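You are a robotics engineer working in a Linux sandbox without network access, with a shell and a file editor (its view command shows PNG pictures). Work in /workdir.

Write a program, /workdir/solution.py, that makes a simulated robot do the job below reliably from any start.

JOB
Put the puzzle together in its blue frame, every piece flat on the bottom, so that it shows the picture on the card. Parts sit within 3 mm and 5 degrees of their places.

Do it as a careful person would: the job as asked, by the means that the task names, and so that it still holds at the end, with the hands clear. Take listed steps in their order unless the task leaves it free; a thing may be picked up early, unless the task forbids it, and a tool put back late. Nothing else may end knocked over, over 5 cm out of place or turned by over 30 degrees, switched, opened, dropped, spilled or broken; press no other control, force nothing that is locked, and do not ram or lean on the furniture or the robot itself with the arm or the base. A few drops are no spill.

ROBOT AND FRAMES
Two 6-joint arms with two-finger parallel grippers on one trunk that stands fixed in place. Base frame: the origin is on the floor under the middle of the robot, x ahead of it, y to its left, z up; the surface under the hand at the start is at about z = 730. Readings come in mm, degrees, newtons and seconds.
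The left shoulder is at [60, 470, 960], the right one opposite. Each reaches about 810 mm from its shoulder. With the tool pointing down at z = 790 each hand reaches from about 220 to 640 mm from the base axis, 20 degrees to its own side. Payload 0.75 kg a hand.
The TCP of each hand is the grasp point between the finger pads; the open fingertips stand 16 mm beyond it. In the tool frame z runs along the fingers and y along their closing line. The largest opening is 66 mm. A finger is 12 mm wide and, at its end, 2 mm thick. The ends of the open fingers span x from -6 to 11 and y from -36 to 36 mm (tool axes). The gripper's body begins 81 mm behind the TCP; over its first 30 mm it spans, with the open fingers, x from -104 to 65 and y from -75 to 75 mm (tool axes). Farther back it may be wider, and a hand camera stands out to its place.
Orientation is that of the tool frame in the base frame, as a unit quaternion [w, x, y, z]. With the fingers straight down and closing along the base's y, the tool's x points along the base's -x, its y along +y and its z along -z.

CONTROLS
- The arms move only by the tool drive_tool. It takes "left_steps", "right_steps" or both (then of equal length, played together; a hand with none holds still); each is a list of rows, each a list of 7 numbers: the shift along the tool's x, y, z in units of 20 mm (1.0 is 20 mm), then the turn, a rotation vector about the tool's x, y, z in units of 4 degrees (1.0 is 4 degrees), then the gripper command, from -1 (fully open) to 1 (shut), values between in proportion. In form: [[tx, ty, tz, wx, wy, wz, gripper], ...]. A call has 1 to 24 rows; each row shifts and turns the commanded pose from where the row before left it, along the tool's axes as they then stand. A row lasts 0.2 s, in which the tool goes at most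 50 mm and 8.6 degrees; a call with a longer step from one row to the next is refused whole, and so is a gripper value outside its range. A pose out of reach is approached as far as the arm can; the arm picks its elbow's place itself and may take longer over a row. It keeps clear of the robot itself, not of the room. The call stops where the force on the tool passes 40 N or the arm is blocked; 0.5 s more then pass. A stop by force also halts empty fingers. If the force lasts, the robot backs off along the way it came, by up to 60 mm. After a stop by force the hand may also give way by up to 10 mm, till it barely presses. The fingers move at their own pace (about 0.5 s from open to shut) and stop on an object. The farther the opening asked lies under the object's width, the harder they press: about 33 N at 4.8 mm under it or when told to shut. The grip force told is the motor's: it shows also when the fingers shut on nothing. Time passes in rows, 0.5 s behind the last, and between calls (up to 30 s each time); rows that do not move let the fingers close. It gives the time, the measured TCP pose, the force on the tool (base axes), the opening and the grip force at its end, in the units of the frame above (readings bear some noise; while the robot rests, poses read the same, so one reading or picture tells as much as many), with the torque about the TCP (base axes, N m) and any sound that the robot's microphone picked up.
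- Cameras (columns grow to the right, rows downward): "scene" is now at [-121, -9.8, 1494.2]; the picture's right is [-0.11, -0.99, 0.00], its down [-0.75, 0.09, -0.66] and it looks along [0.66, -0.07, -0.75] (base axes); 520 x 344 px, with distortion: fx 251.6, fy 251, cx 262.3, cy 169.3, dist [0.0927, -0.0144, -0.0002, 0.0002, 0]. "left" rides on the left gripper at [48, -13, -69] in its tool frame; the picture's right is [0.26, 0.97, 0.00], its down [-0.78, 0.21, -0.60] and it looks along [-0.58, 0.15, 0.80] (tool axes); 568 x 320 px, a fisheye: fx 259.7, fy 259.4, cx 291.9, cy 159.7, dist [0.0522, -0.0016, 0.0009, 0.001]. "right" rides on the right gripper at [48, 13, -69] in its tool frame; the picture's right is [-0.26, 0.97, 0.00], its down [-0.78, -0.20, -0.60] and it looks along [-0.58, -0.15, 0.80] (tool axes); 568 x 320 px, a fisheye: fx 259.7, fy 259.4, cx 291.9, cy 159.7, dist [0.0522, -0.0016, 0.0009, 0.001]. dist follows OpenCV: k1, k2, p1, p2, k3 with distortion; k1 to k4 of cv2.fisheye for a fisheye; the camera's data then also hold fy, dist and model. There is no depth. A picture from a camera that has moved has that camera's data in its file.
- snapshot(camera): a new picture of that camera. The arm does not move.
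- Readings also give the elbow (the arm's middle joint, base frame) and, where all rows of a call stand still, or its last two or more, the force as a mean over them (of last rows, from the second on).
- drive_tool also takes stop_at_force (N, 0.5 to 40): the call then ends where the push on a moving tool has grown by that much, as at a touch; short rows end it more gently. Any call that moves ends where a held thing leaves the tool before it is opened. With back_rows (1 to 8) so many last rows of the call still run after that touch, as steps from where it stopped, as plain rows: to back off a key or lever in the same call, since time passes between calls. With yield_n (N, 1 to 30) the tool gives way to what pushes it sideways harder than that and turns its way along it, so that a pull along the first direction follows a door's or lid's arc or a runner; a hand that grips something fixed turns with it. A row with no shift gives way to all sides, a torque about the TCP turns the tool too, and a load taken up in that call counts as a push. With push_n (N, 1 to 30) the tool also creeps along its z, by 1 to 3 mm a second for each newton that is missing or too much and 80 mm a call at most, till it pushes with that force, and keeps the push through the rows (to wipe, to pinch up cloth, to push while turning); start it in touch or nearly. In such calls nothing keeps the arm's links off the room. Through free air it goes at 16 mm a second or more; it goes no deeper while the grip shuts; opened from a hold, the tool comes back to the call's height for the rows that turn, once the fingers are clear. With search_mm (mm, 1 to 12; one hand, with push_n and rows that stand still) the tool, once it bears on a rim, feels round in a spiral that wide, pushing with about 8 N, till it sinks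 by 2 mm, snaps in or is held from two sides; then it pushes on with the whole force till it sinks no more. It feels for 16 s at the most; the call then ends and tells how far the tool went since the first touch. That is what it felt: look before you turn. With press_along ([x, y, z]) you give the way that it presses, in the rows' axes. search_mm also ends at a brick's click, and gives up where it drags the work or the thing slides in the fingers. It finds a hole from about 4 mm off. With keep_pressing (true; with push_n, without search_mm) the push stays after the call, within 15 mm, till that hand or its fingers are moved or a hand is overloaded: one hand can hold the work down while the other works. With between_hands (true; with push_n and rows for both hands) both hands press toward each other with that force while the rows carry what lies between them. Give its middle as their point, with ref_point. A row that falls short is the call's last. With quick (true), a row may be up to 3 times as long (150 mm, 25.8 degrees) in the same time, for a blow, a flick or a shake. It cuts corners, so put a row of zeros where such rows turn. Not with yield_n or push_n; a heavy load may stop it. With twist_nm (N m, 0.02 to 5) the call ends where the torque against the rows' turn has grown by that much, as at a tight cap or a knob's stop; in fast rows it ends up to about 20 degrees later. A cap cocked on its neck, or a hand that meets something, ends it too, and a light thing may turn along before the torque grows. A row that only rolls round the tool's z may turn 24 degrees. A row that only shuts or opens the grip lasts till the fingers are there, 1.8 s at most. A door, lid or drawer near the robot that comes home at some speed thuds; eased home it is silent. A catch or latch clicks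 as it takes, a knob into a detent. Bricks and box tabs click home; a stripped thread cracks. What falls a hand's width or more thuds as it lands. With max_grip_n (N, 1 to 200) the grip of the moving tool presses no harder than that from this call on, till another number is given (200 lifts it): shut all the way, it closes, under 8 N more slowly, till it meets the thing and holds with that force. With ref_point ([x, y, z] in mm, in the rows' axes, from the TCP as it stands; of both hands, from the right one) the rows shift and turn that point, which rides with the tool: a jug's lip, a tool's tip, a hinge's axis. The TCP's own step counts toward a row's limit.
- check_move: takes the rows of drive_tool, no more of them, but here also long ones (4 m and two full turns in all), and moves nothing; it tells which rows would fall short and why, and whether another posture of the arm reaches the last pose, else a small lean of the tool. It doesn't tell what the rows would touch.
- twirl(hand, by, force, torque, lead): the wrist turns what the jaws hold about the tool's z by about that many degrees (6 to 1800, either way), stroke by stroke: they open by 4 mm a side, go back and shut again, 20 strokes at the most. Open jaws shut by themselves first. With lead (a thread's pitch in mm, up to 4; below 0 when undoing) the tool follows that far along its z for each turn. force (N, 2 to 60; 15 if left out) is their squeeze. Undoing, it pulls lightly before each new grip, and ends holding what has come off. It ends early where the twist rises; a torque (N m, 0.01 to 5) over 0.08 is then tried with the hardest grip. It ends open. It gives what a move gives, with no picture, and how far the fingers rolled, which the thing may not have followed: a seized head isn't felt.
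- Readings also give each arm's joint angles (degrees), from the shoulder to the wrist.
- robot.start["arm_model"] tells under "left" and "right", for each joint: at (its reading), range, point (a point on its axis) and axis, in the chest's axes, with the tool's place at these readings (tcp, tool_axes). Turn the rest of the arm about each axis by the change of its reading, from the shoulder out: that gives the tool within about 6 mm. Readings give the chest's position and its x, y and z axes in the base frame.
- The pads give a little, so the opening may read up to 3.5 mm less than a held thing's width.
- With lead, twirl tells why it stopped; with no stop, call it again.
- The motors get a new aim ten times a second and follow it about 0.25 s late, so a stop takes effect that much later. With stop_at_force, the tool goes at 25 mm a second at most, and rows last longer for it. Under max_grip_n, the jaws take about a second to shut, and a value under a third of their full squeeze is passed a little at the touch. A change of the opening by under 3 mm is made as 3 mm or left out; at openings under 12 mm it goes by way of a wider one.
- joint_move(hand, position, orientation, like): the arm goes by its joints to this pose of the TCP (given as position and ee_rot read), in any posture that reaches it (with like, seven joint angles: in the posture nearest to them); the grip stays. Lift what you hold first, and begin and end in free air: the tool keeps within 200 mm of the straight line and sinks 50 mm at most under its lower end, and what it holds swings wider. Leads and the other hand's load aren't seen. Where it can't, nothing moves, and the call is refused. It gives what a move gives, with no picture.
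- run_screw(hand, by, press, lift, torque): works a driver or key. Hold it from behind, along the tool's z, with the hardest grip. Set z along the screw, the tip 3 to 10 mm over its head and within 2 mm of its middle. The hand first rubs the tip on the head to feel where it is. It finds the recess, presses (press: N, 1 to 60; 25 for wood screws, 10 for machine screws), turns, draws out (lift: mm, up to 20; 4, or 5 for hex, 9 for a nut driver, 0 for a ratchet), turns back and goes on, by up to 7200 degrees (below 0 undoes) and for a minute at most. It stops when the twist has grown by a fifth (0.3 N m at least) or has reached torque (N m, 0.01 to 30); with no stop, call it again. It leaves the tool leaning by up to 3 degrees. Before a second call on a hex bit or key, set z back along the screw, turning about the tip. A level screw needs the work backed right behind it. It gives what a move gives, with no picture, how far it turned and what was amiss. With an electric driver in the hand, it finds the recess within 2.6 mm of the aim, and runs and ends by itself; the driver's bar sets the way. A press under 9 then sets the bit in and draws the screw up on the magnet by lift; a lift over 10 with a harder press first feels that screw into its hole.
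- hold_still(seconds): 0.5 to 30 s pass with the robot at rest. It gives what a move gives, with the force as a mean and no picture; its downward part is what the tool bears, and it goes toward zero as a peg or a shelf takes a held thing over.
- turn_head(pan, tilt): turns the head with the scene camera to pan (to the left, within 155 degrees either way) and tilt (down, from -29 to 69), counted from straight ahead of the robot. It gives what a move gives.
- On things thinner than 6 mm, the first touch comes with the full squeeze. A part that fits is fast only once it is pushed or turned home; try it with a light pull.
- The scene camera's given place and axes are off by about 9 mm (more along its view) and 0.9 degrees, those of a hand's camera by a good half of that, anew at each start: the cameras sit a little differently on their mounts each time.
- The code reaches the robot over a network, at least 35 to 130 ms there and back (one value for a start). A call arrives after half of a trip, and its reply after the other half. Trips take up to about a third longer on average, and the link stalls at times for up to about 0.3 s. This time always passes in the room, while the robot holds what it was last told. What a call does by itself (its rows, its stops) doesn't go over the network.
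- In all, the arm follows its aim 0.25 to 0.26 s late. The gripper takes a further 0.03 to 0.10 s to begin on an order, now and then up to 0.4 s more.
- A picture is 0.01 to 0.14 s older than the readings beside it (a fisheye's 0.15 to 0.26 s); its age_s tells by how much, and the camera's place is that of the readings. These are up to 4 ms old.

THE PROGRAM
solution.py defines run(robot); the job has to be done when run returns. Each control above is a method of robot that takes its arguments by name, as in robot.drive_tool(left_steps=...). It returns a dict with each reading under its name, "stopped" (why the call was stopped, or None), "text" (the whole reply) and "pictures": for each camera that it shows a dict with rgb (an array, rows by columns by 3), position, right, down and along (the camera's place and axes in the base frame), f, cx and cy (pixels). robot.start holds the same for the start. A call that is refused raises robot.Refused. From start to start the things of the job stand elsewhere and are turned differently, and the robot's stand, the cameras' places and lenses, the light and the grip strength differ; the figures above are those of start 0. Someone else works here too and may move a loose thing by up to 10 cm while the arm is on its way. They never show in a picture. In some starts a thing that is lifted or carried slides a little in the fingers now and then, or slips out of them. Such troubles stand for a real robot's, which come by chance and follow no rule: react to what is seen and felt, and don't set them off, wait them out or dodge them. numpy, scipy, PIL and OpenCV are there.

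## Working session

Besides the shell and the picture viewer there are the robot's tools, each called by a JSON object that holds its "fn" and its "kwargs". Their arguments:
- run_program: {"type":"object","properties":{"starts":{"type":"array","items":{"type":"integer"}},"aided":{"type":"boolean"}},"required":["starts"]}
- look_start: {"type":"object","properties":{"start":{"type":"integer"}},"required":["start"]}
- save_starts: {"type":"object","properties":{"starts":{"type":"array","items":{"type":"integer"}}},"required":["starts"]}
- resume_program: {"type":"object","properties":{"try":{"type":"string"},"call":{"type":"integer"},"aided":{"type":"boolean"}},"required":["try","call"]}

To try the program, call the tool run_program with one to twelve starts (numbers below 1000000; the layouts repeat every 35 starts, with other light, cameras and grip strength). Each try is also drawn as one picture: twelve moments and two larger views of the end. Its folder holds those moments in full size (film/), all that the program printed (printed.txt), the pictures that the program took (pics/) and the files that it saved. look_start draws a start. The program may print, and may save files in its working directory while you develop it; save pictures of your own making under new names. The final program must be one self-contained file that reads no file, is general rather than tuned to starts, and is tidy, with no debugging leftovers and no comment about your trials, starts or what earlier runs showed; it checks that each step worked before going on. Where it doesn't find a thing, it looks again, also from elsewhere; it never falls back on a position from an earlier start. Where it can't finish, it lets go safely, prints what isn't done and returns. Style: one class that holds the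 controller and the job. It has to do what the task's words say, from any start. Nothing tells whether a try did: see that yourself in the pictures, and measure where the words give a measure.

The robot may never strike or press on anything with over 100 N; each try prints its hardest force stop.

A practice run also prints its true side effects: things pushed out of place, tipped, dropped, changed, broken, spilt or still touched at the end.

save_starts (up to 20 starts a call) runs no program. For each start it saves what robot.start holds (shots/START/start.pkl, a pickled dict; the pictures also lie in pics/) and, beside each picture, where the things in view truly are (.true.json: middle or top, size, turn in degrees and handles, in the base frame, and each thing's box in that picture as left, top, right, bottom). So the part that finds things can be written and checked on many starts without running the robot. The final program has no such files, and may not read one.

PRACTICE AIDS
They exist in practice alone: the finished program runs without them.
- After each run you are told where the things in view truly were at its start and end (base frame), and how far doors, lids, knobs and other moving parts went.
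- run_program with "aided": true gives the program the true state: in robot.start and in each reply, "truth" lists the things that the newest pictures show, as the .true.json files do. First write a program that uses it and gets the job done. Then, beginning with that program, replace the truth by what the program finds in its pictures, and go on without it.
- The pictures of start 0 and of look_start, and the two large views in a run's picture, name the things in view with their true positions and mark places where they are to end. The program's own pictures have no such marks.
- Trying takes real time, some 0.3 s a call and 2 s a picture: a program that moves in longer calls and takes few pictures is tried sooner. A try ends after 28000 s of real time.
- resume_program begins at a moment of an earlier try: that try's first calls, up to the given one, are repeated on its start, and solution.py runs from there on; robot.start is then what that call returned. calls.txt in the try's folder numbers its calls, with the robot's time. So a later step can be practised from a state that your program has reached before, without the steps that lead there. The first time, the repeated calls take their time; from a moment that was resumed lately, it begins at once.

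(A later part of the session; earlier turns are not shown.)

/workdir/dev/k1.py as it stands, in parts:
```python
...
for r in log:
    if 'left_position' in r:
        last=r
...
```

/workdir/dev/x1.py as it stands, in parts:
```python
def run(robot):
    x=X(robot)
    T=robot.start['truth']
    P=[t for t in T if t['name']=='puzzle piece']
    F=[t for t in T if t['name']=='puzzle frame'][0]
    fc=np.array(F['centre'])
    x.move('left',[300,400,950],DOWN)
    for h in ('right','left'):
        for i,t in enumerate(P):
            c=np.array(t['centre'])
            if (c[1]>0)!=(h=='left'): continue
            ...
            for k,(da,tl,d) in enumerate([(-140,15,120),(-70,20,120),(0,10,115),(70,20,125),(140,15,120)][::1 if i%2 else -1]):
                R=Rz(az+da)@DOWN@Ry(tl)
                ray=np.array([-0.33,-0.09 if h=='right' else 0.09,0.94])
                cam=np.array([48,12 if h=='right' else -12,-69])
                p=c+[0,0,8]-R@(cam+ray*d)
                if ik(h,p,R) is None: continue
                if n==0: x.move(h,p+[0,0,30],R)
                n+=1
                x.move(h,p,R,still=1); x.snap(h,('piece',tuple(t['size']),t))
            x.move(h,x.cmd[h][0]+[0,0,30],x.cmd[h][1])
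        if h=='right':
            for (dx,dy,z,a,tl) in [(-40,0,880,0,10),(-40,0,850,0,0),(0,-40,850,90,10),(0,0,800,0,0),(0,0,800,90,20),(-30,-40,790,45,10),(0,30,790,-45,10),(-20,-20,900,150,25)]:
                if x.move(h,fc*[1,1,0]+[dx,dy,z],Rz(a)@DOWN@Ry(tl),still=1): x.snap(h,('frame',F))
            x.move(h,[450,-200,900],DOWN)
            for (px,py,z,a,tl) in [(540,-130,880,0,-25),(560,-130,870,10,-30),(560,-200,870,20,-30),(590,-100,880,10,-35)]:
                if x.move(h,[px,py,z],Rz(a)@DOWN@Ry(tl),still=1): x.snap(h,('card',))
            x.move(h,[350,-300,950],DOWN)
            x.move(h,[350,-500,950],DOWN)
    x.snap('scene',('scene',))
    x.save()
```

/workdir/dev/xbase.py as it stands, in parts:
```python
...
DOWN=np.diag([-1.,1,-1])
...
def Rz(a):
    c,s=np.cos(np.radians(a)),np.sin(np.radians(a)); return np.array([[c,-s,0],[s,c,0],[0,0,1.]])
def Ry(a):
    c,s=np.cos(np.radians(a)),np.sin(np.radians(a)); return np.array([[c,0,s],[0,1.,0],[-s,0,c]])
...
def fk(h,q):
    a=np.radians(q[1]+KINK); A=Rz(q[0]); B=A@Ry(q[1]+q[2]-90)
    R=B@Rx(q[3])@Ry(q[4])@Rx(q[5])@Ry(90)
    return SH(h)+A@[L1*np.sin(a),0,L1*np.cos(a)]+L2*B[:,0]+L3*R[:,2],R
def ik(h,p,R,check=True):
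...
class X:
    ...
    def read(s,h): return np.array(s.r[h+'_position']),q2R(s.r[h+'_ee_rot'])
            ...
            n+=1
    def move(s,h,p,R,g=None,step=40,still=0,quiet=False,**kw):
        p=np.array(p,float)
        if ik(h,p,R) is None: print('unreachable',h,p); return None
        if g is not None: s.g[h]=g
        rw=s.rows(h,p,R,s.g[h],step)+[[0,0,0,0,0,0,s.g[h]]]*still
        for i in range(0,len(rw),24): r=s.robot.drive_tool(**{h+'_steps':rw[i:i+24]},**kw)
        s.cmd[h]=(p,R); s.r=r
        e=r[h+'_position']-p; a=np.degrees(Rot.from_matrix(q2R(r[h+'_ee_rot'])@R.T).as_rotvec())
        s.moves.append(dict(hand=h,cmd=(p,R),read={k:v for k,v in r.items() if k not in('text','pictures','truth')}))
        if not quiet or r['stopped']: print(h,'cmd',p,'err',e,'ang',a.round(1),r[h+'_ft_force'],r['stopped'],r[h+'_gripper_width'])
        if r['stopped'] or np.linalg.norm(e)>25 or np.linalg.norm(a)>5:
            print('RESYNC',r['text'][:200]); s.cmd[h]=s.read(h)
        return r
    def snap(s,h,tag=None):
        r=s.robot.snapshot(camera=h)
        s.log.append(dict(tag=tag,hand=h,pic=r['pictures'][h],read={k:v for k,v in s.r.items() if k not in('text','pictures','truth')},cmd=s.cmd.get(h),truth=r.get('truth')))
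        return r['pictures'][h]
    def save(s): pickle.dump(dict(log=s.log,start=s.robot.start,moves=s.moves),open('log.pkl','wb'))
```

{"fn": "run_program", "kwargs": {"starts": [16], "aided": true}}

```text
start 16: the program ran to its end; ended at 229 s after 156 calls; force stops 0; side effects: none; picture: runs/006_start16/film.png
truly, at the start (base frame, mm): puzzle piece middle [312.0, 179.0, 747.0], turned -39.0 degrees; puzzle piece middle [325.0, 70.0, 747.0], turned 104.0 degrees; puzzle piece middle [570.0, -152.0, 747.0], turned 1.0 degrees; puzzle piece middle [570.0, 48.0, 747.0], turned 45.0 degrees; puzzle piece middle [577.0, -472.0, 747.0], turned -174.0 degrees; puzzle piece middle [361.0, -461.0, 747.0], turned 92.0 degrees; puzzle piece middle [498.0, 162.0, 747.0], turned 52.0 degrees; puzzle piece middle [444.0, -477.0, 747.0], turned -179.0 degrees; puzzle piece middle [588.0, 193.0, 747.0], turned -113.0 degrees; puzzle piece middle [424.0, 75.0, 747.0], turned -87.0 degrees; puzzle piece middle [516.0, -358.0, 747.0], turned -6.0 degrees; puzzle piece middle [416.0, -389.0, 747.0], turned 86.0 degrees; puzzle frame middle [430.0, -125.0, 745.0], turned -90.0 degrees; cream project board middle [430.0, -125.0, 737.0], turned -90.0 degrees
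truly, at the end (base frame, mm): puzzle piece middle [312.0, 179.0, 747.0], turned -39.0 degrees; puzzle piece middle [325.0, 70.0, 747.0], turned 104.0 degrees; puzzle piece middle [570.0, -152.0, 747.0], turned 1.0 degrees; puzzle piece middle [570.0, 48.0, 747.0], turned 45.0 degrees; puzzle piece middle [577.0, -472.0, 747.0], turned -174.0 degrees; puzzle piece middle [361.0, -461.0, 747.0], turned 92.0 degrees; puzzle piece middle [498.0, 162.0, 747.0], turned 52.0 degrees; puzzle piece middle [444.0, -477.0, 747.0], turned -179.0 degrees; puzzle piece middle [588.0, 193.0, 747.0], turned -113.0 degrees; puzzle piece middle [424.0, 75.0, 747.0], turned -87.0 degrees; puzzle piece middle [516.0, -358.0, 747.0], turned -6.0 degrees; puzzle piece middle [416.0, -389.0, 747.0], turned 86.0 degrees; puzzle frame middle [430.0, -125.0, 745.0], turned -90.0 degrees; cream project board middle [430.0, -125.0, 737.0], turned -90.0 degrees; harbour picture card middle [724.0, -81.0, 841.0], turned -88.0 degrees
cmd [312.37  50.89 793.29] err [2.53 1.31 1.41] ang [-0.  -0.3  0. ] [-4.2, 9.8, 1.0] None 65.9
left cmd [335.59  57.   791.76] err [1.31 0.2  2.04] ang [ 0.1 -0.3 -0.2] [-5.4, 9.6, 1.2] None 65.9
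left cmd [347.12  76.09 798.27] err [-0.72  0.81 -8.57] ang [ 0.8  0.6 -0.4] [8.5, -9.3, -4.1] None 65.9
left cmd [326.    89.46 795.13] err [ 0.2   1.34 -6.83] ang [ 0.6  0.3 -0.2] [6.1, -6.7, -3.8] None 65.9
left cmd [326.    89.46 825.13] err [ -1.5    3.04 -10.13] ang [0.9 0.4 0. ] [-0.5, -0.1, -5.2] None 65.9
left cmd [326.    89.46 855.13] err [ -1.9    2.84 -10.33] ang [1.  0.5 0.2] [-0.4, 0.2, -5.2] None 65.9
left cmd [491.84 180.49 825.13] err [0.06 0.51 2.37] ang [-0.1  0.   0.2] [-9.1, 4.9, 0.3] None 65.9
left cmd [491.84 180.49 795.13] err [ 2.66 -1.49  5.67] ang [-0.2 -0.5  0.3] [1.3, -0.3, 2.8] None 65.9
left cmd [516.38 175.73 798.27] err [-0.78 -2.13  0.93] ang [-0.1 -0.4  0. ] [-12.7, 6.2, 1.3] None 65.9
left cmd [512.6  153.75 791.76] err [ 0.7  -1.55  1.74] ang [0.  0.1 0.1] [-2.7, 2.2, 2.2] None 65.9
left cmd [493.19 139.6  793.29] err [ -1.69   1.9  -12.79] ang [0.8 1.  0.3] [5.5, -4.1, -3.6] None 65.9
left cmd [478.72 159.15 795.13] err [-2.12  0.55 -9.13] ang [0.9 0.8 0.3] [8.8, -7.4, -4.3] None 65.9
left cmd [478.72 159.15 825.13] err [ -3.52   1.35 -10.73] ang [0.8 0.8 0.2] [3.0, -2.7, -4.7] None 65.9
left cmd [579.5  210.54 825.13] err [-1.5  -1.04  1.97] ang [-0.3  0.2 -0.2] [-12.0, 4.3, 0.7] None 65.9
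left cmd [579.5  210.54 795.13] err [ 1.8  -1.64  7.17] ang [-0.4 -0.2  0.2] [1.4, -0.9, 3.3] None 65.9
left cmd [569.25 187.68 795.13] err [ 1.15 -0.58  1.57] ang [-0.4  0.   0.6] [3.2, -2.0, 0.2] None 65.9
left cmd [569.25 187.68 825.13] err [ -3.75   3.22 -16.53] ang [0.7 1.4 0.3] [0.6, -0.2, -5.0] None 65.9
left cmd [404.56  76.29 825.13] err [-0.66  0.41 -9.33] ang [ 0.9  0.6 -0.1] [6.3, -8.7, -2.7] None 65.9
left cmd [404.56  76.29 795.13] err [ 2.54 -2.39  6.97] ang [-0.3 -0.4 -0.1] [-0.1, -2.0, 3.0] None 65.9
left cmd [414.56  54.13 793.29] err [1.74 0.87 1.01] ang [ 0.1 -0.1  0.2] [-8.1, 12.7, 1.5] None 65.9
left cmd [436.52  63.85 791.76] err [ 1.78 -0.65  1.44] ang [ 0.2 -0.1 -0. ] [-11.6, 13.0, 1.2] None 65.9
left cmd [444.87  84.53 798.27] err [ -2.17   1.37 -12.27] ang [ 0.9  0.8 -0.2] [14.7, -11.3, -4.1] None 65.9
left cmd [421.9   94.37 795.13] err [ -2.     1.63 -10.33] ang [0.8 0.9 0.1] [8.5, -7.4, -4.8] None 65.9
left cmd [421.9   94.37 825.13] err [ -3.6    3.63 -13.33] ang [ 1.   1.  -0.3] [0.3, -0.8, -4.5] None 65.9
```

```bash
cd /workdir/dev; cat > vis0.py <<'E'
import numpy as np, cv2, pickle
from scipy.spatial.transform import Rotation as Rot
exec(open('/workdir/dev/xbase.py').read())
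def mk(R,p):
    T=np.eye(4);T[:3,:3]=R;T[:3,3]=p;return T
def inv(T): return mk(T[:3,:3].T,-T[:3,:3].T@T[:3,3])
def app(T,P): return P@T[:3,:3].T+T[:3,3]
def campose(pic): return mk(np.array([pic['right'],pic['down'],pic['along']]).T,pic['position'])
def proj(pic,P):
    r=np.hypot(P[...,0],P[...,1])+1e-9;k=pic['dist']
    if pic['model']=='fisheye':
        t=np.arctan2(r,P[...,2]);t2=t*t;s=t*(1+t2*(k[0]+t2*(k[1]+t2*(k[2]+t2*k[3]))))/r
    else:
        t2=(r/P[...,2])**2;s=(1+t2*(k[0]+t2*k[1]))/P[...,2]
    return np.stack([pic['cx']+pic['f']*s*P[...,0],pic['cy']+pic['fy']*s*P[...,1]],-1)
def unproj(pic,uv):
    x=(uv[...,0]-pic['cx'])/pic['f'];y=(uv[...,1]-pic['cy'])/pic['fy'];d=np.hypot(x,y)+1e-12;k=pic['dist'];t=d.copy()
    for _ in range(8): t2=t*t;t=d/(1+t2*(k[0]+t2*(k[1]+t2*(k[2]+t2*k[3]))))
    return np.stack([np.sin(t)*x/d,np.sin(t)*y/d,np.cos(t)],-1)
def rect(pic,Tco,x0,x1,y0,y1,res,z=0,interp=cv2.INTER_CUBIC):
    X,Y=np.meshgrid(np.arange(x0,x1,res)+res/2,np.arange(y1,y0,-res)-res/2)
    uv=proj(pic,app(Tco,np.stack([X,Y,X*0+z],-1))).astype(np.float32)
    return cv2.remap(pic['rgb'],uv[...,0],uv[...,1],interp)
SIZES=[(60,47),(53,61),(74,47),(50,61),(46,79),(80,52),(47,79),(64,52),(60,48),(53,62),(74,48),(50,62)]
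E
cat > r1.py <<'E'
exec(open('vis0.py').read())
L=pickle.load(open('../runs/006_start16/log.pkl','rb'))['log']
rows=[]
for sz in SIZES:
    ims=[]
    for e in L:
        if e['tag'][0]=='piece' and tuple(map(int,e['tag'][1][:2]))==sz:
            t=e['tag'][2]; To=mk(Rz(t['yaw']),np.array(t['centre'])+[0,0,8])
            ims.append(rect(e['pic'],inv(campose(e['pic']))@To,-50,50,-50,50,0.6))
    while len(ims)<5: ims.append(ims[0]*0)
    rows.append(np.hstack(ims))
cv2.imwrite('out/m.png',np.hstack([np.vstack(rows[:6]),np.vstack(rows[6:])])[:,:,::-1])
E
python3 r1.py
```

```text
Traceback (most recent call last):
  File "/workdir/dev/r1.py", line 10, in <module>
    while len(ims)<5: ims.append(ims[0]*0)
                                 ~~~^^^
IndexError: list index out of range
```

View /workdir/dev/out/m.png

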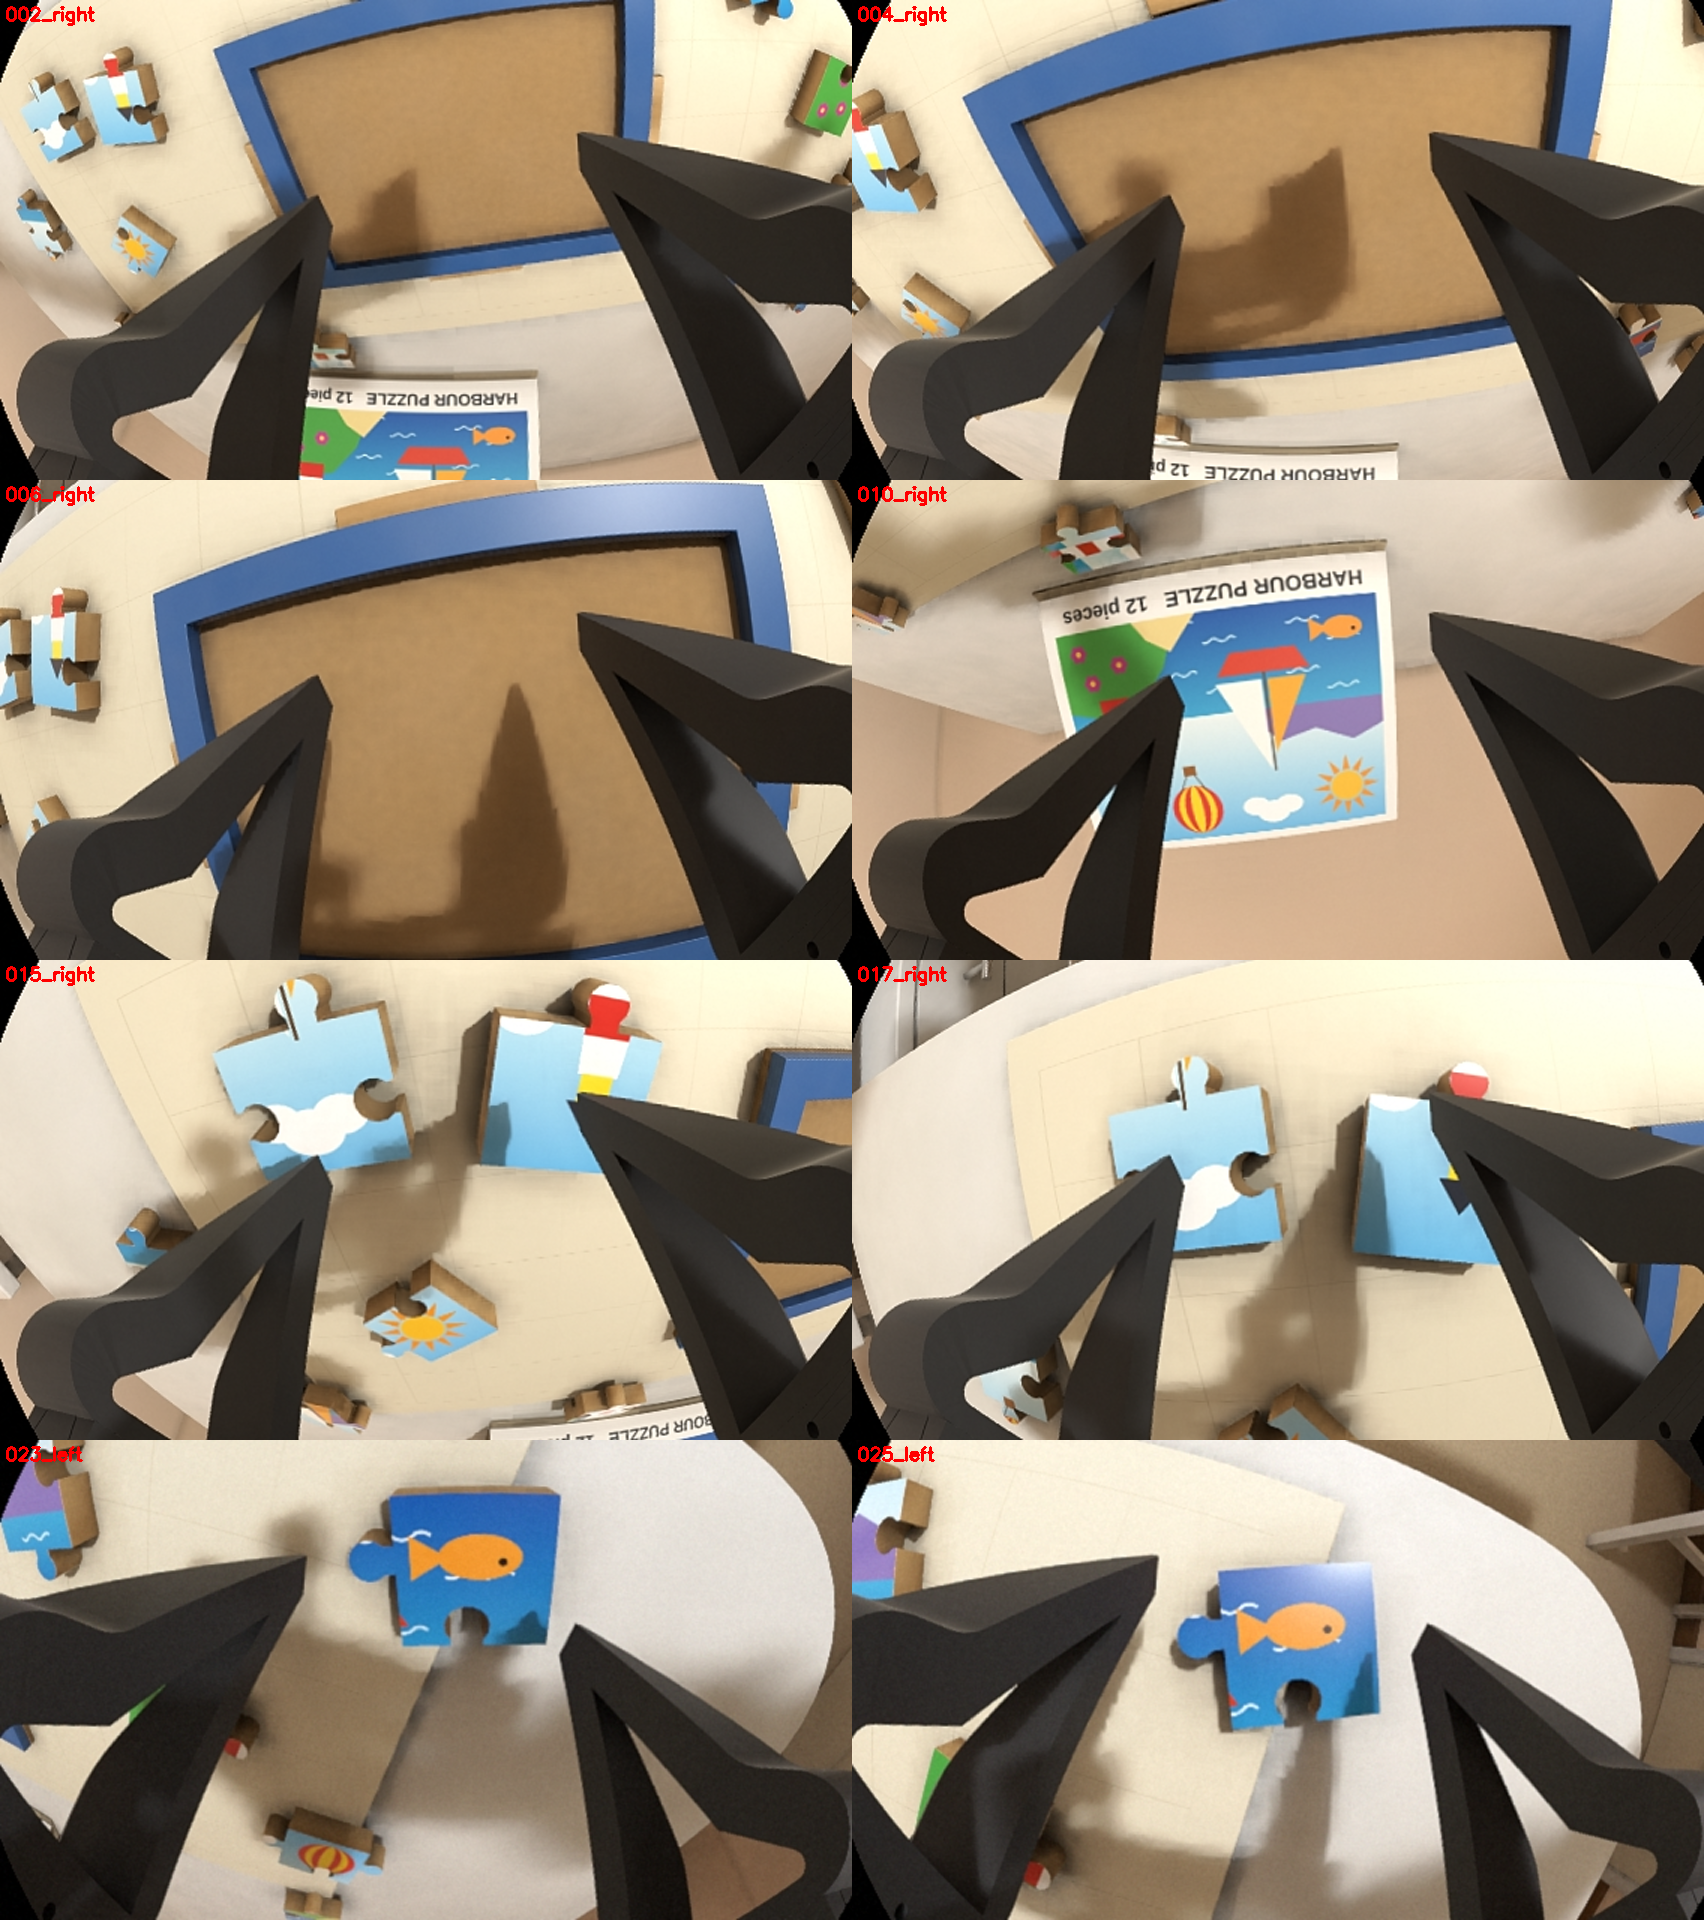

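```bash
cd /workdir/dev; sed -i 's/while len(ims)<5: ims.append(ims\[0\]\*0)/print(sz,len(ims))\n    while len(ims)<5: ims.append(np.zeros((167,167,3),np.uint8))/' r1.py; rm out/m.png; python3 r1.py; grep -c unreach ../runs/006_start16/printed.txt;  grep unreach ../runs/006_start16/printed.txt
```

```text
(60, 47) 5
(53, 61) 0
(74, 47) 5
(50, 61) 5
(46, 79) 5
(80, 52) 5
(47, 79) 5
(64, 52) 5
(60, 48) 2
(53, 62) 5
(74, 48) 2
(50, 62) 5
0
```

View /workdir/dev/out/m.png

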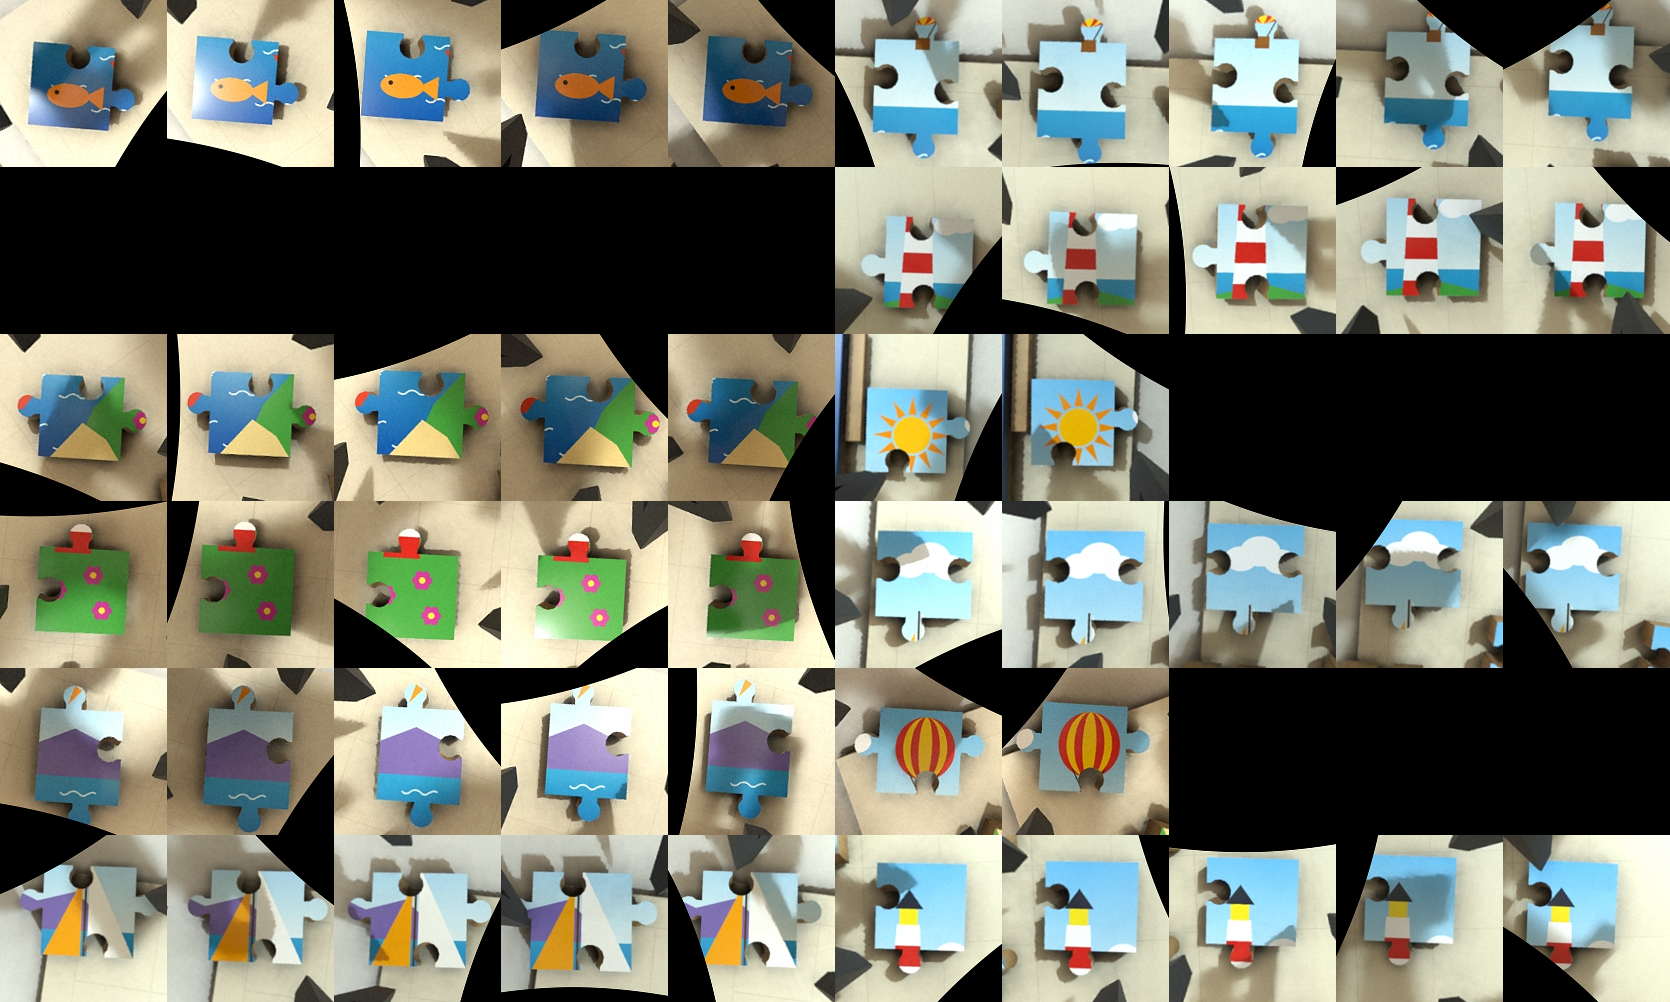

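```bash
cd /workdir/dev; cat > mk2.py <<'E'
import json,sys
def things(s):
    th={}
    for c in ['scene','left','right']:
        for t in json.load(open(f'/workdir/shots/{s}/pics/000_{c}.true.json'))['things']:
            t.pop('box',None); th[(t['name'],tuple(t['centre']))]=t
    return list(th.values())
src=open('x1.py').read().replace("T=robot.start['truth']","T=TH[round(robot.start['left_position'][0])]")
import pickle
TH={round(pickle.load(open(f'/workdir/shots/{s}/start.pkl','rb'))['left_position'][0]):things(s) for s in (1,28)}
src=src.replace("x.move(h,p,R,still=1)","x.move(h,p,R,still=1,quiet=True)").replace("(540,-130,880,0,-25),(560,-130,870,10,-30),(560,-200,870,20,-30),(590,-100,880,10,-35)","")
open('../solution.py','w').write(open('xbase.py').read().replace('quiet=False','quiet=True')+'TH='+repr(TH)+'\n'+src)
E
python3 mk2.py
```

```text
(no output)
```

{"fn": "run_program", "kwargs": {"starts": [1,28]}}

```text
start 1: the program ran to its end; ended at 220 s after 157 calls; force stops 0; side effects: none; picture: runs/007_start1/film.png
truly, at the start (base frame, mm): puzzle piece middle [476.0, -12.0, 747.0], turned -20.0 degrees; puzzle piece middle [225.0, 70.0, 747.0], turned 104.0 degrees; puzzle piece middle [481.0, -268.0, 747.0], turned -6.0 degrees; puzzle piece middle [482.0, 94.0, 747.0], turned 102.0 degrees; puzzle piece middle [476.0, -466.0, 747.0], turned -97.0 degrees; puzzle piece middle [217.0, -477.0, 747.0], turned 84.0 degrees; puzzle piece middle [245.0, 208.0, 747.0], turned -35.0 degrees; puzzle piece middle [293.0, -577.0, 738.0], turned -74.0 degrees; puzzle piece middle [343.0, 162.0, 747.0], turned -123.0 degrees; puzzle piece middle [330.0, 63.0, 747.0], turned 179.0 degrees; puzzle piece middle [476.0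, -168.0, 747.0], turned 24.0 degrees; puzzle piece middle [363.0, -329.0, 747.0], turned 63.0 degrees; puzzle frame middle [330.0, -125.0, 745.0], turned -90.0 degrees; cream project board middle [330.0, -125.0, 737.0], turned -90.0 degrees; harbour picture card middle [660.0, -17.0, 841.0], turned -110.0 degrees
truly, at the end (base frame, mm): puzzle piece middle [476.0, -12.0, 747.0], turned -20.0 degrees; puzzle piece middle [225.0, 70.0, 747.0], turned 104.0 degrees; puzzle piece middle [481.0, -268.0, 747.0], turned -6.0 degrees; puzzle piece middle [482.0, 94.0, 747.0], turned 102.0 degrees; puzzle piece middle [476.0, -466.0, 747.0], turned -97.0 degrees; puzzle piece middle [217.0, -477.0, 747.0], turned 84.0 degrees; puzzle piece middle [245.0, 208.0, 747.0], turned -35.0 degrees; puzzle piece middle [293.0, -577.0, 738.0], turned -74.0 degrees; puzzle piece middle [343.0, 162.0, 747.0], turned -123.0 degrees; puzzle piece middle [330.0, 63.0, 747.0], turned 179.0 degrees; puzzle piece middle [476.0, -168.0, 747.0], turned 24.0 degrees; puzzle piece middle [363.0, -329.0, 747.0], turned 63.0 degrees; puzzle frame middle [330.0, -125.0, 745.0], turned -90.0 degrees; cream project board middle [330.0, -125.0, 737.0], turned -90.0 degrees; harbour picture card middle [667.0, -21.0, 841.0], turned -107.0 degrees
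RESYNC time_s: 60.1
left_position: [300.0, 397.9, 949.3]
left_ee_rot: [-0.001, -0.002, 1.0, -0.001]
left_ft_force: [5.9, -1.8, 0.3]
left_torque: [0.03, 0.21, 0.05]
left_gripper_width: 66.0
left_finger_force:
RESYNC time_s: 65.1
left_position: [300.0, 397.9, 949.3]
left_ee_rot: [-0.001, -0.002, 1.0, -0.001]
left_ft_force: [5.6, -3.2, -0.1]
left_torque: [0.0, 0.25, 0.04]
left_gripper_width: 66.0
left_finger_force:
RESYNC time_s: 157.8
left_position: [209.4, 80.8, 825.1]
left_ee_rot: [0.026, 0.964, -0.232, 0.131]
left_ft_force: [-1.5, 5.2, 2.3]
left_torque: [0.04, 0.03, 0.05]
left_gripper_width: 66.0
left_finger_force:
RESYNC time_s: 159.6
left_position: [211.6, 66.6, 807.7]
left_ee_rot: [-0.026, 0.986, 0.098, 0.129]
left_ft_force: [-2.0, 7.0, 1.6]
left_torque: [-0.09, -0.05, -0.05]
left_gripper_width: 66.0
left_finger_for
RESYNC time_s: 160.5
left_position: [211.6, 66.6, 807.7]
left_ee_rot: [-0.026, 0.986, 0.098, 0.129]
left_ft_force: [-2.7, 7.2, 0.3]
left_torque: [-0.07, -0.04, -0.04]
left_gripper_width: 66.0
left_finger_for
RESYNC time_s: 161.4
left_position: [211.6, 66.6, 807.7]
left_ee_rot: [-0.026, 0.986, 0.098, 0.129]
left_ft_force: [-1.6, 6.6, 1.0]
left_torque: [-0.08, -0.06, -0.04]
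left_gripper_width: 66.0
left_finger_for
RESYNC time_s: 163.1
left_position: [211.6, 66.5, 807.7]
left_ee_rot: [-0.026, 0.986, 0.098, 0.129]
left_ft_force: [-2.0, 6.6, 2.1]
left_torque: [-0.06, -0.02, -0.06]
left_gripper_width: 66.0
left_finger_for
RESYNC time_s: 186.6
left_position: [243.0, 186.6, 793.8]
left_ee_rot: [-0.068, 0.737, 0.664, 0.106]
left_ft_force: [0.6, -1.4, 1.6]
left_torque: [-0.08, 0.04, 0.03]
left_gripper_width: 66.0
left_finger_forc
RESYNC time_s: 187.4
left_position: [242.2, 187.2, 794.3]
left_ee_rot: [-0.07, 0.74, 0.66, 0.108]
left_ft_force: [-0.3, 1.6, 1.1]
left_torque: [-0.24, -0.09, -0.06]
left_gripper_width: 66.0
left_finger_force

start 28: the program ran to its end; ended at 230 s after 165 calls; force stops 0; side effects: none; picture: runs/007_start28/film.png
truly, at the start (base frame, mm): puzzle piece middle [282.0, 136.0, 747.0], turned 6.0 degrees; puzzle piece middle [273.0, 65.0, 747.0], turned -91.0 degrees; puzzle piece middle [498.0, -445.0, 747.0], turned 173.0 degrees; puzzle piece middle [525.0, 56.0, 747.0], turned -65.0 degrees; puzzle piece middle [527.0, -541.0, 747.0], turned 58.0 degrees; puzzle piece middle [299.0, -560.0, 744.0], turned -42.0 degrees; puzzle piece middle [380.0, 135.0, 747.0], turned -11.0 degrees; puzzle piece middle [398.0, -513.0, 747.0], turned 25.0 degrees; puzzle piece middle [500.0, 174.0, 747.0], turned -46.0 degrees; puzzle piece middle [403.0, 52.0, 747.0], turned -104.0 degrees; puzzle piece middle [448.0, -348.0, 747.0], turned 136.0 degrees; puzzle piece middle [265.0, -348.0, 747.0], turned -49.0 degrees; puzzle frame middle [380.0, -175.0, 745.0], turned -90.0 degrees; cream project board middle [380.0, -175.0, 737.0], turned -90.0 degrees; harbour picture card middle [682.0, -245.0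, 841.0], turned -90.0 degrees
truly, at the end (base frame, mm): puzzle piece middle [282.0, 136.0, 747.0], turned 6.0 degrees; puzzle piece middle [273.0, 65.0, 747.0], turned -91.0 degrees; puzzle piece middle [498.0, -445.0, 747.0], turned 173.0 degrees; puzzle piece middle [525.0, 56.0, 747.0], turned -65.0 degrees; puzzle piece middle [527.0, -541.0, 747.0], turned 58.0 degrees; puzzle piece middle [299.0, -560.0, 744.0], turned -42.0 degrees; puzzle piece middle [380.0, 135.0, 747.0], turned -11.0 degrees; puzzle piece middle [398.0, -513.0, 747.0], turned 25.0 degrees; puzzle piece middle [500.0, 174.0, 747.0], turned -46.0 degrees; puzzle piece middle [403.0, 52.0, 747.0], turned -104.0 degrees; puzzle piece middle [448.0, -348.0, 747.0], turned 136.0 degrees; puzzle piece middle [265.0, -348.0, 747.0], turned -49.0 degrees; puzzle frame middle [380.0, -175.0, 745.0], turned -90.0 degrees; cream project board middle [380.0, -175.0, 737.0], turned -90.0 degrees; harbour picture card middle [682.0, -245.0, 841.0], turned -90.0 degrees
```

```bash
cd /workdir/dev; cat > x2.py <<'E'
def run(robot):
    x=X(robot); h='right'
    fc=np.array([430,-225,0])
    x.move(h,fc+[0,0,830],DOWN@Ry(10),quiet=True)
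    x.move(h,fc+[0,0,795],DOWN@Ry(10),still=1,quiet=True); x.snap(h,('id',-1,0))
    q0=ik(h,*x.cmd[h])
    for j,(st,n) in enumerate([(0.06,10),(0.15,12),(0.12,12),(0.15,8),(0.15,8),(0.2,6)]):
        base=q0.copy()
        if j==1: base[1]-=1.0
        for k in list(range(0,n+1))+list(range(n-1,-n-1,-1))+list(range(-n+1,1)):
            q=base.copy(); q[j]+=k*st
            x.move(h,*fk(h,q),quiet=True); x.snap(h,('id',j,k*st))
    x.save()
E
cat xbase.py x2.py > ../solution.py
```

```text
(no output)
```

{"fn": "run_program", "kwargs": {"starts": [0]}}

```text
start 0: the program ran to its end; ended at 202 s after 463 calls; force stops 0; side effects: none; picture: runs/008_start0/film.png
truly, at the start (base frame, mm): puzzle piece middle [315.0, 137.0, 747.0], turned -67.0 degrees; puzzle piece middle [325.0, -30.0, 747.0], turned 104.0 degrees; puzzle piece middle [458.0, -497.0, 747.0], turned -57.0 degrees; puzzle piece middle [556.0, -19.0, 747.0], turned 111.0 degrees; puzzle piece middle [569.0, -600.0, 746.0], turned -85.0 degrees; puzzle piece middle [327.0, -506.0, 747.0], turned -90.0 degrees; puzzle piece middle [629.0, 133.0, 743.0], turned -177.0 degrees; puzzle piece middle [414.0, -635.0, 738.0], turned -105.0 degrees; puzzle piece middle [499.0, 127.0, 747.0], turned 86.0 degrees; puzzle piece middle [416.0, 51.0, 747.0], turned -14.0 degrees; puzzle piece middle [605.0, -378.0, 746.0], turned -10.0 degrees; puzzle piece middle [340.0, -427.0, 747.0], turned -103.0 degrees; puzzle frame middle [430.0, -225.0, 745.0], turned -90.0 degrees; cream project board middle [430.0, -225.0, 737.0], turned -90.0 degrees
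truly, at the end (base frame, mm): puzzle piece middle [315.0, 137.0, 747.0], turned -67.0 degrees; puzzle piece middle [325.0, -30.0, 747.0], turned 104.0 degrees; puzzle piece middle [458.0, -497.0, 747.0], turned -57.0 degrees; puzzle piece middle [556.0, -19.0, 747.0], turned 111.0 degrees; puzzle piece middle [569.0, -600.0, 746.0], turned -85.0 degrees; puzzle piece middle [327.0, -506.0, 747.0], turned -90.0 degrees; puzzle piece middle [629.0, 133.0, 743.0], turned -177.0 degrees; puzzle piece middle [414.0, -635.0, 738.0], turned -105.0 degrees; puzzle piece middle [499.0, 127.0, 747.0], turned 86.0 degrees; puzzle piece middle [416.0, 51.0, 747.0], turned -14.0 degrees; puzzle piece middle [605.0, -378.0, 746.0], turned -10.0 degrees; puzzle piece middle [340.0, -427.0, 747.0], turned -103.0 degrees; puzzle frame middle [430.0, -225.0, 745.0], turned -90.0 degrees; cream project board middle [430.0, -225.0, 737.0], turned -90.0 degrees; harbour picture card middle [755.0, -338.0, 841.0], turned -99.0 degrees
```

```bash
cd /workdir/dev; python3 -c "import matplotlib; print(matplotlib.__version__)"; cat > fr0.py <<'E'
exec(open('/workdir/dev/vis0.py').read())
from scipy.ndimage import gaussian_filter1d
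from scipy.optimize import least_squares
def se3(v): return mk(Rot.from_rotvec(v[3:]).as_matrix(),v[:3])
def frame_pts(ox,oy,ix,iy,step=2.5):
    P=[];N=[];K=[]
    for kind,(a,b,sg) in enumerate([(ox,oy,1),(ix,iy,-1)]):
        for ax,(u,w) in enumerate([(a,b),(b,a)]):
            for s in (1,-1):
                n=int(2*([75,100][ax]+(16 if kind==0 else -2))/step)
                for t in np.linspace(-1,1,n)*([75,100][ax]+(16 if kind==0 else -2)):
                    p=[0,0,0];p[ax]=s*u;p[1-ax]=t;nn=[0,0,0];nn[ax]=s*sg;P.append(p);N.append(nn);K.append(kind)
    return np.array(P,float),np.array(N,float),np.array(K)
def search(pic,img,T,P,N,rng,fn):
    uv=proj(pic,app(T,P)); tg=proj(pic,app(T,P+0.1*np.cross([0,0,1],N)))-uv; tg/=np.linalg.norm(tg,axis=1)[:,None]
    n=np.stack([tg[:,1],-tg[:,0]],1); n*=np.sign(((proj(pic,app(T,P+0.1*N))-uv)*n).sum(1))[:,None]
    s=np.arange(-rng-3,rng+3.01,0.5)
    prof=0
    for o in (-1,0,1):
        g=(uv[:,None]+s[None,:,None]*n[:,None]+o*tg[:,None]).astype(np.float32)
        prof=prof+cv2.remap(img,g[...,0],g[...,1],cv2.INTER_LINEAR,borderValue=(np.nan,)*3)/3
    d=gaussian_filter1d(prof,1.4,axis=1,order=1)*2
    sc=np.nan_to_num(fn(prof,d))
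    sc[:,:6]=np.minimum(sc[:,:6],sc[:,6:7]);sc[:,-6:]=np.minimum(sc[:,-6:],sc[:,-7:-6])
    k=6+np.argmax(sc[:,6:-6],1);i=np.arange(len(P))
    a,b,c=sc[i,k-1],sc[i,k],sc[i,k+1]
    off=s[k]+0.5*np.clip(0.5*(a-c)/np.minimum(a-2*b+c,-1e-6),-.5,.5)
    return uv+off[:,None]*n,n,b,prof[i,k-5],prof[i,k+5]
def blue_fn(prof,d):
    return -(d[...,2]-d[...,0])
def fit_frame(pic,T,dims=(118,93,101,76),rngs=(25,12,5,2,2)):
    img=pic['rgb'].astype(np.float32)
    P,N,K=frame_pts(*dims)
    for rng in rngs:
        cam=inv(T)[:3,3]; wall=((cam-P)*N).sum(1)>0
        q,n,st,ci,co=search(pic,img,T,P,N,rng,blue_fn)
        ok=(st>4)&(ci[:,2]>ci[:,0]*1.2)&(ci[:,2]>50)&(co[:,0]>co[:,2]*1.1)&(co[:,0]>60)&~wall
        if rng<6: ok|=(st>4)&(ci[:,2]>ci[:,0]*1.2)&(ci[:,2]>50)&wall&(co[:,0]>co[:,2]*1.1)
        f=lambda v:((proj(pic,app(T@se3(v),P[ok]))-q[ok])*n[ok]).sum(1)
        v=least_squares(f,np.zeros(6),loss='cauchy',f_scale=max(0.3,rng/5),x_scale=[1,1,1,.01,.01,.01]).x
        r=f(v);T=T@se3(v)
    return T,dict(P=P[ok],N=N[ok],K=K[ok],q=q[ok],n=n[ok],r=r,wall=wall[ok])
E
cat > a1.py <<'E'
exec(open('fr0.py').read())
L=pickle.load(open('../runs/006_start16/log.pkl','rb'))['log']
ims=[]
for e in L:
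    if e['tag'][0]!='frame': continue
    t=e['tag'][1];F=mk(Rz(t['yaw']),np.array([*t['centre'][:2],752.]))
    T0=inv(campose(e['pic']))@F
    T,d=fit_frame(e['pic'],T0)
    C=F@inv(T);C0=campose(e['pic'])
    tcp=app(C@inv(C0),np.array(e['read']['right_position']))
    print(len(d['r']),np.median(abs(d['r'])).round(2),'cam',C[:3,3]-C0[:3,3],'tcp',tcp-e['read']['right_position'],np.degrees(Rot.from_matrix(C[:3,:3]@C0[:3,:3].T).as_rotvec()),[ (np.median(d['r'][(d['K']==k)&(d['wall']==w)]).round(2)) for k in (0,1) for w in (0,1)])
    im=cv2.resize(e['pic']['rgb'],None,fx=1.5,fy=1.5)
    for q,r in zip(d['q'],d['r']): cv2.circle(im,(int(q[0]*1.5+.75),int(q[1]*1.5+.75)),1,(0,255,0) if abs(r)<.4 else (255,0,0),-1)
    ims.append(im)
cv2.imwrite('out/m.png',np.vstack([np.hstack(ims[0:2]),np.hstack(ims[3:5])])[:,:,::-1])
E
rm -f out/m.png; python3 a1.py 2>&1 | grep -v Warn
```

```text
  return _methods._mean(a, axis=axis, dtype=dtype,
  ret = ret.dtype.type(ret / rcount)
195 0.09 cam [ -5.18   4.74 -10.43] tcp [-0.37  4.45 -7.96] [-0.73 -3.49  1.01] [np.float64(-0.02), np.float64(nan), np.float64(-0.09), np.float64(-2.27)]
154 0.1 cam [-4.32  3.94 -8.77] tcp [ 0.15  5.14 -5.76] [-0.2  -3.43  1.65] [np.float64(0.01), np.float64(-0.95), np.float64(-0.1), np.float64(nan)]
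176 0.15 cam [-1.    2.85 -7.28] tcp [ 1.11  4.59 -6.04] [ 1.01 -2.49  1.81] [np.float64(-0.03), np.float64(nan), np.float64(nan), np.float64(-1.69)]
138 0.07 cam [-2.41  5.83 -8.59] tcp [ 1.39  6.39 -5.85] [-0.53 -2.99  1.35] [np.float64(-0.01), np.float64(nan), np.float64(nan), np.float64(-0.9)]
88 0.06 cam [-4.78  7.35 -7.77] tcp [-0.81  8.21 -6.86] [ 0.36 -3.21  1.42] [np.float64(-0.0), np.float64(nan), np.float64(nan), np.float64(nan)]
146 0.18 cam [ -4.26   3.85 -11.26] tcp [ 0.    5.33 -8.97] [ 0.26 -3.64  1.87] [np.float64(-0.05), np.float64(nan), np.float64(nan), np.float64(-0.39)]
123 0.06 cam [-4.43  5.35 -8.97] tcp [-0.53  4.23 -7.54] [-1.11 -2.45  1.12] [np.float64(0.01), np.float64(nan), np.float64(nan), np.float64(-0.76)]
303 0.44 cam [-6.03  2.23 -2.89] tcp [-2.96  4.86 -2.52] [ 1.95 -2.56  1.97] [np.float64(-0.85), np.float64(nan), np.float64(nan), np.float64(-0.25)]Traceback (most recent call last):
  File "<string>", line 1, in <module>
    import matplotlib; print(matplotlib.__version__)
    ^^^^^^^^^^^^^^^^^
ModuleNotFoundError: No module named 'matplotlib'
```

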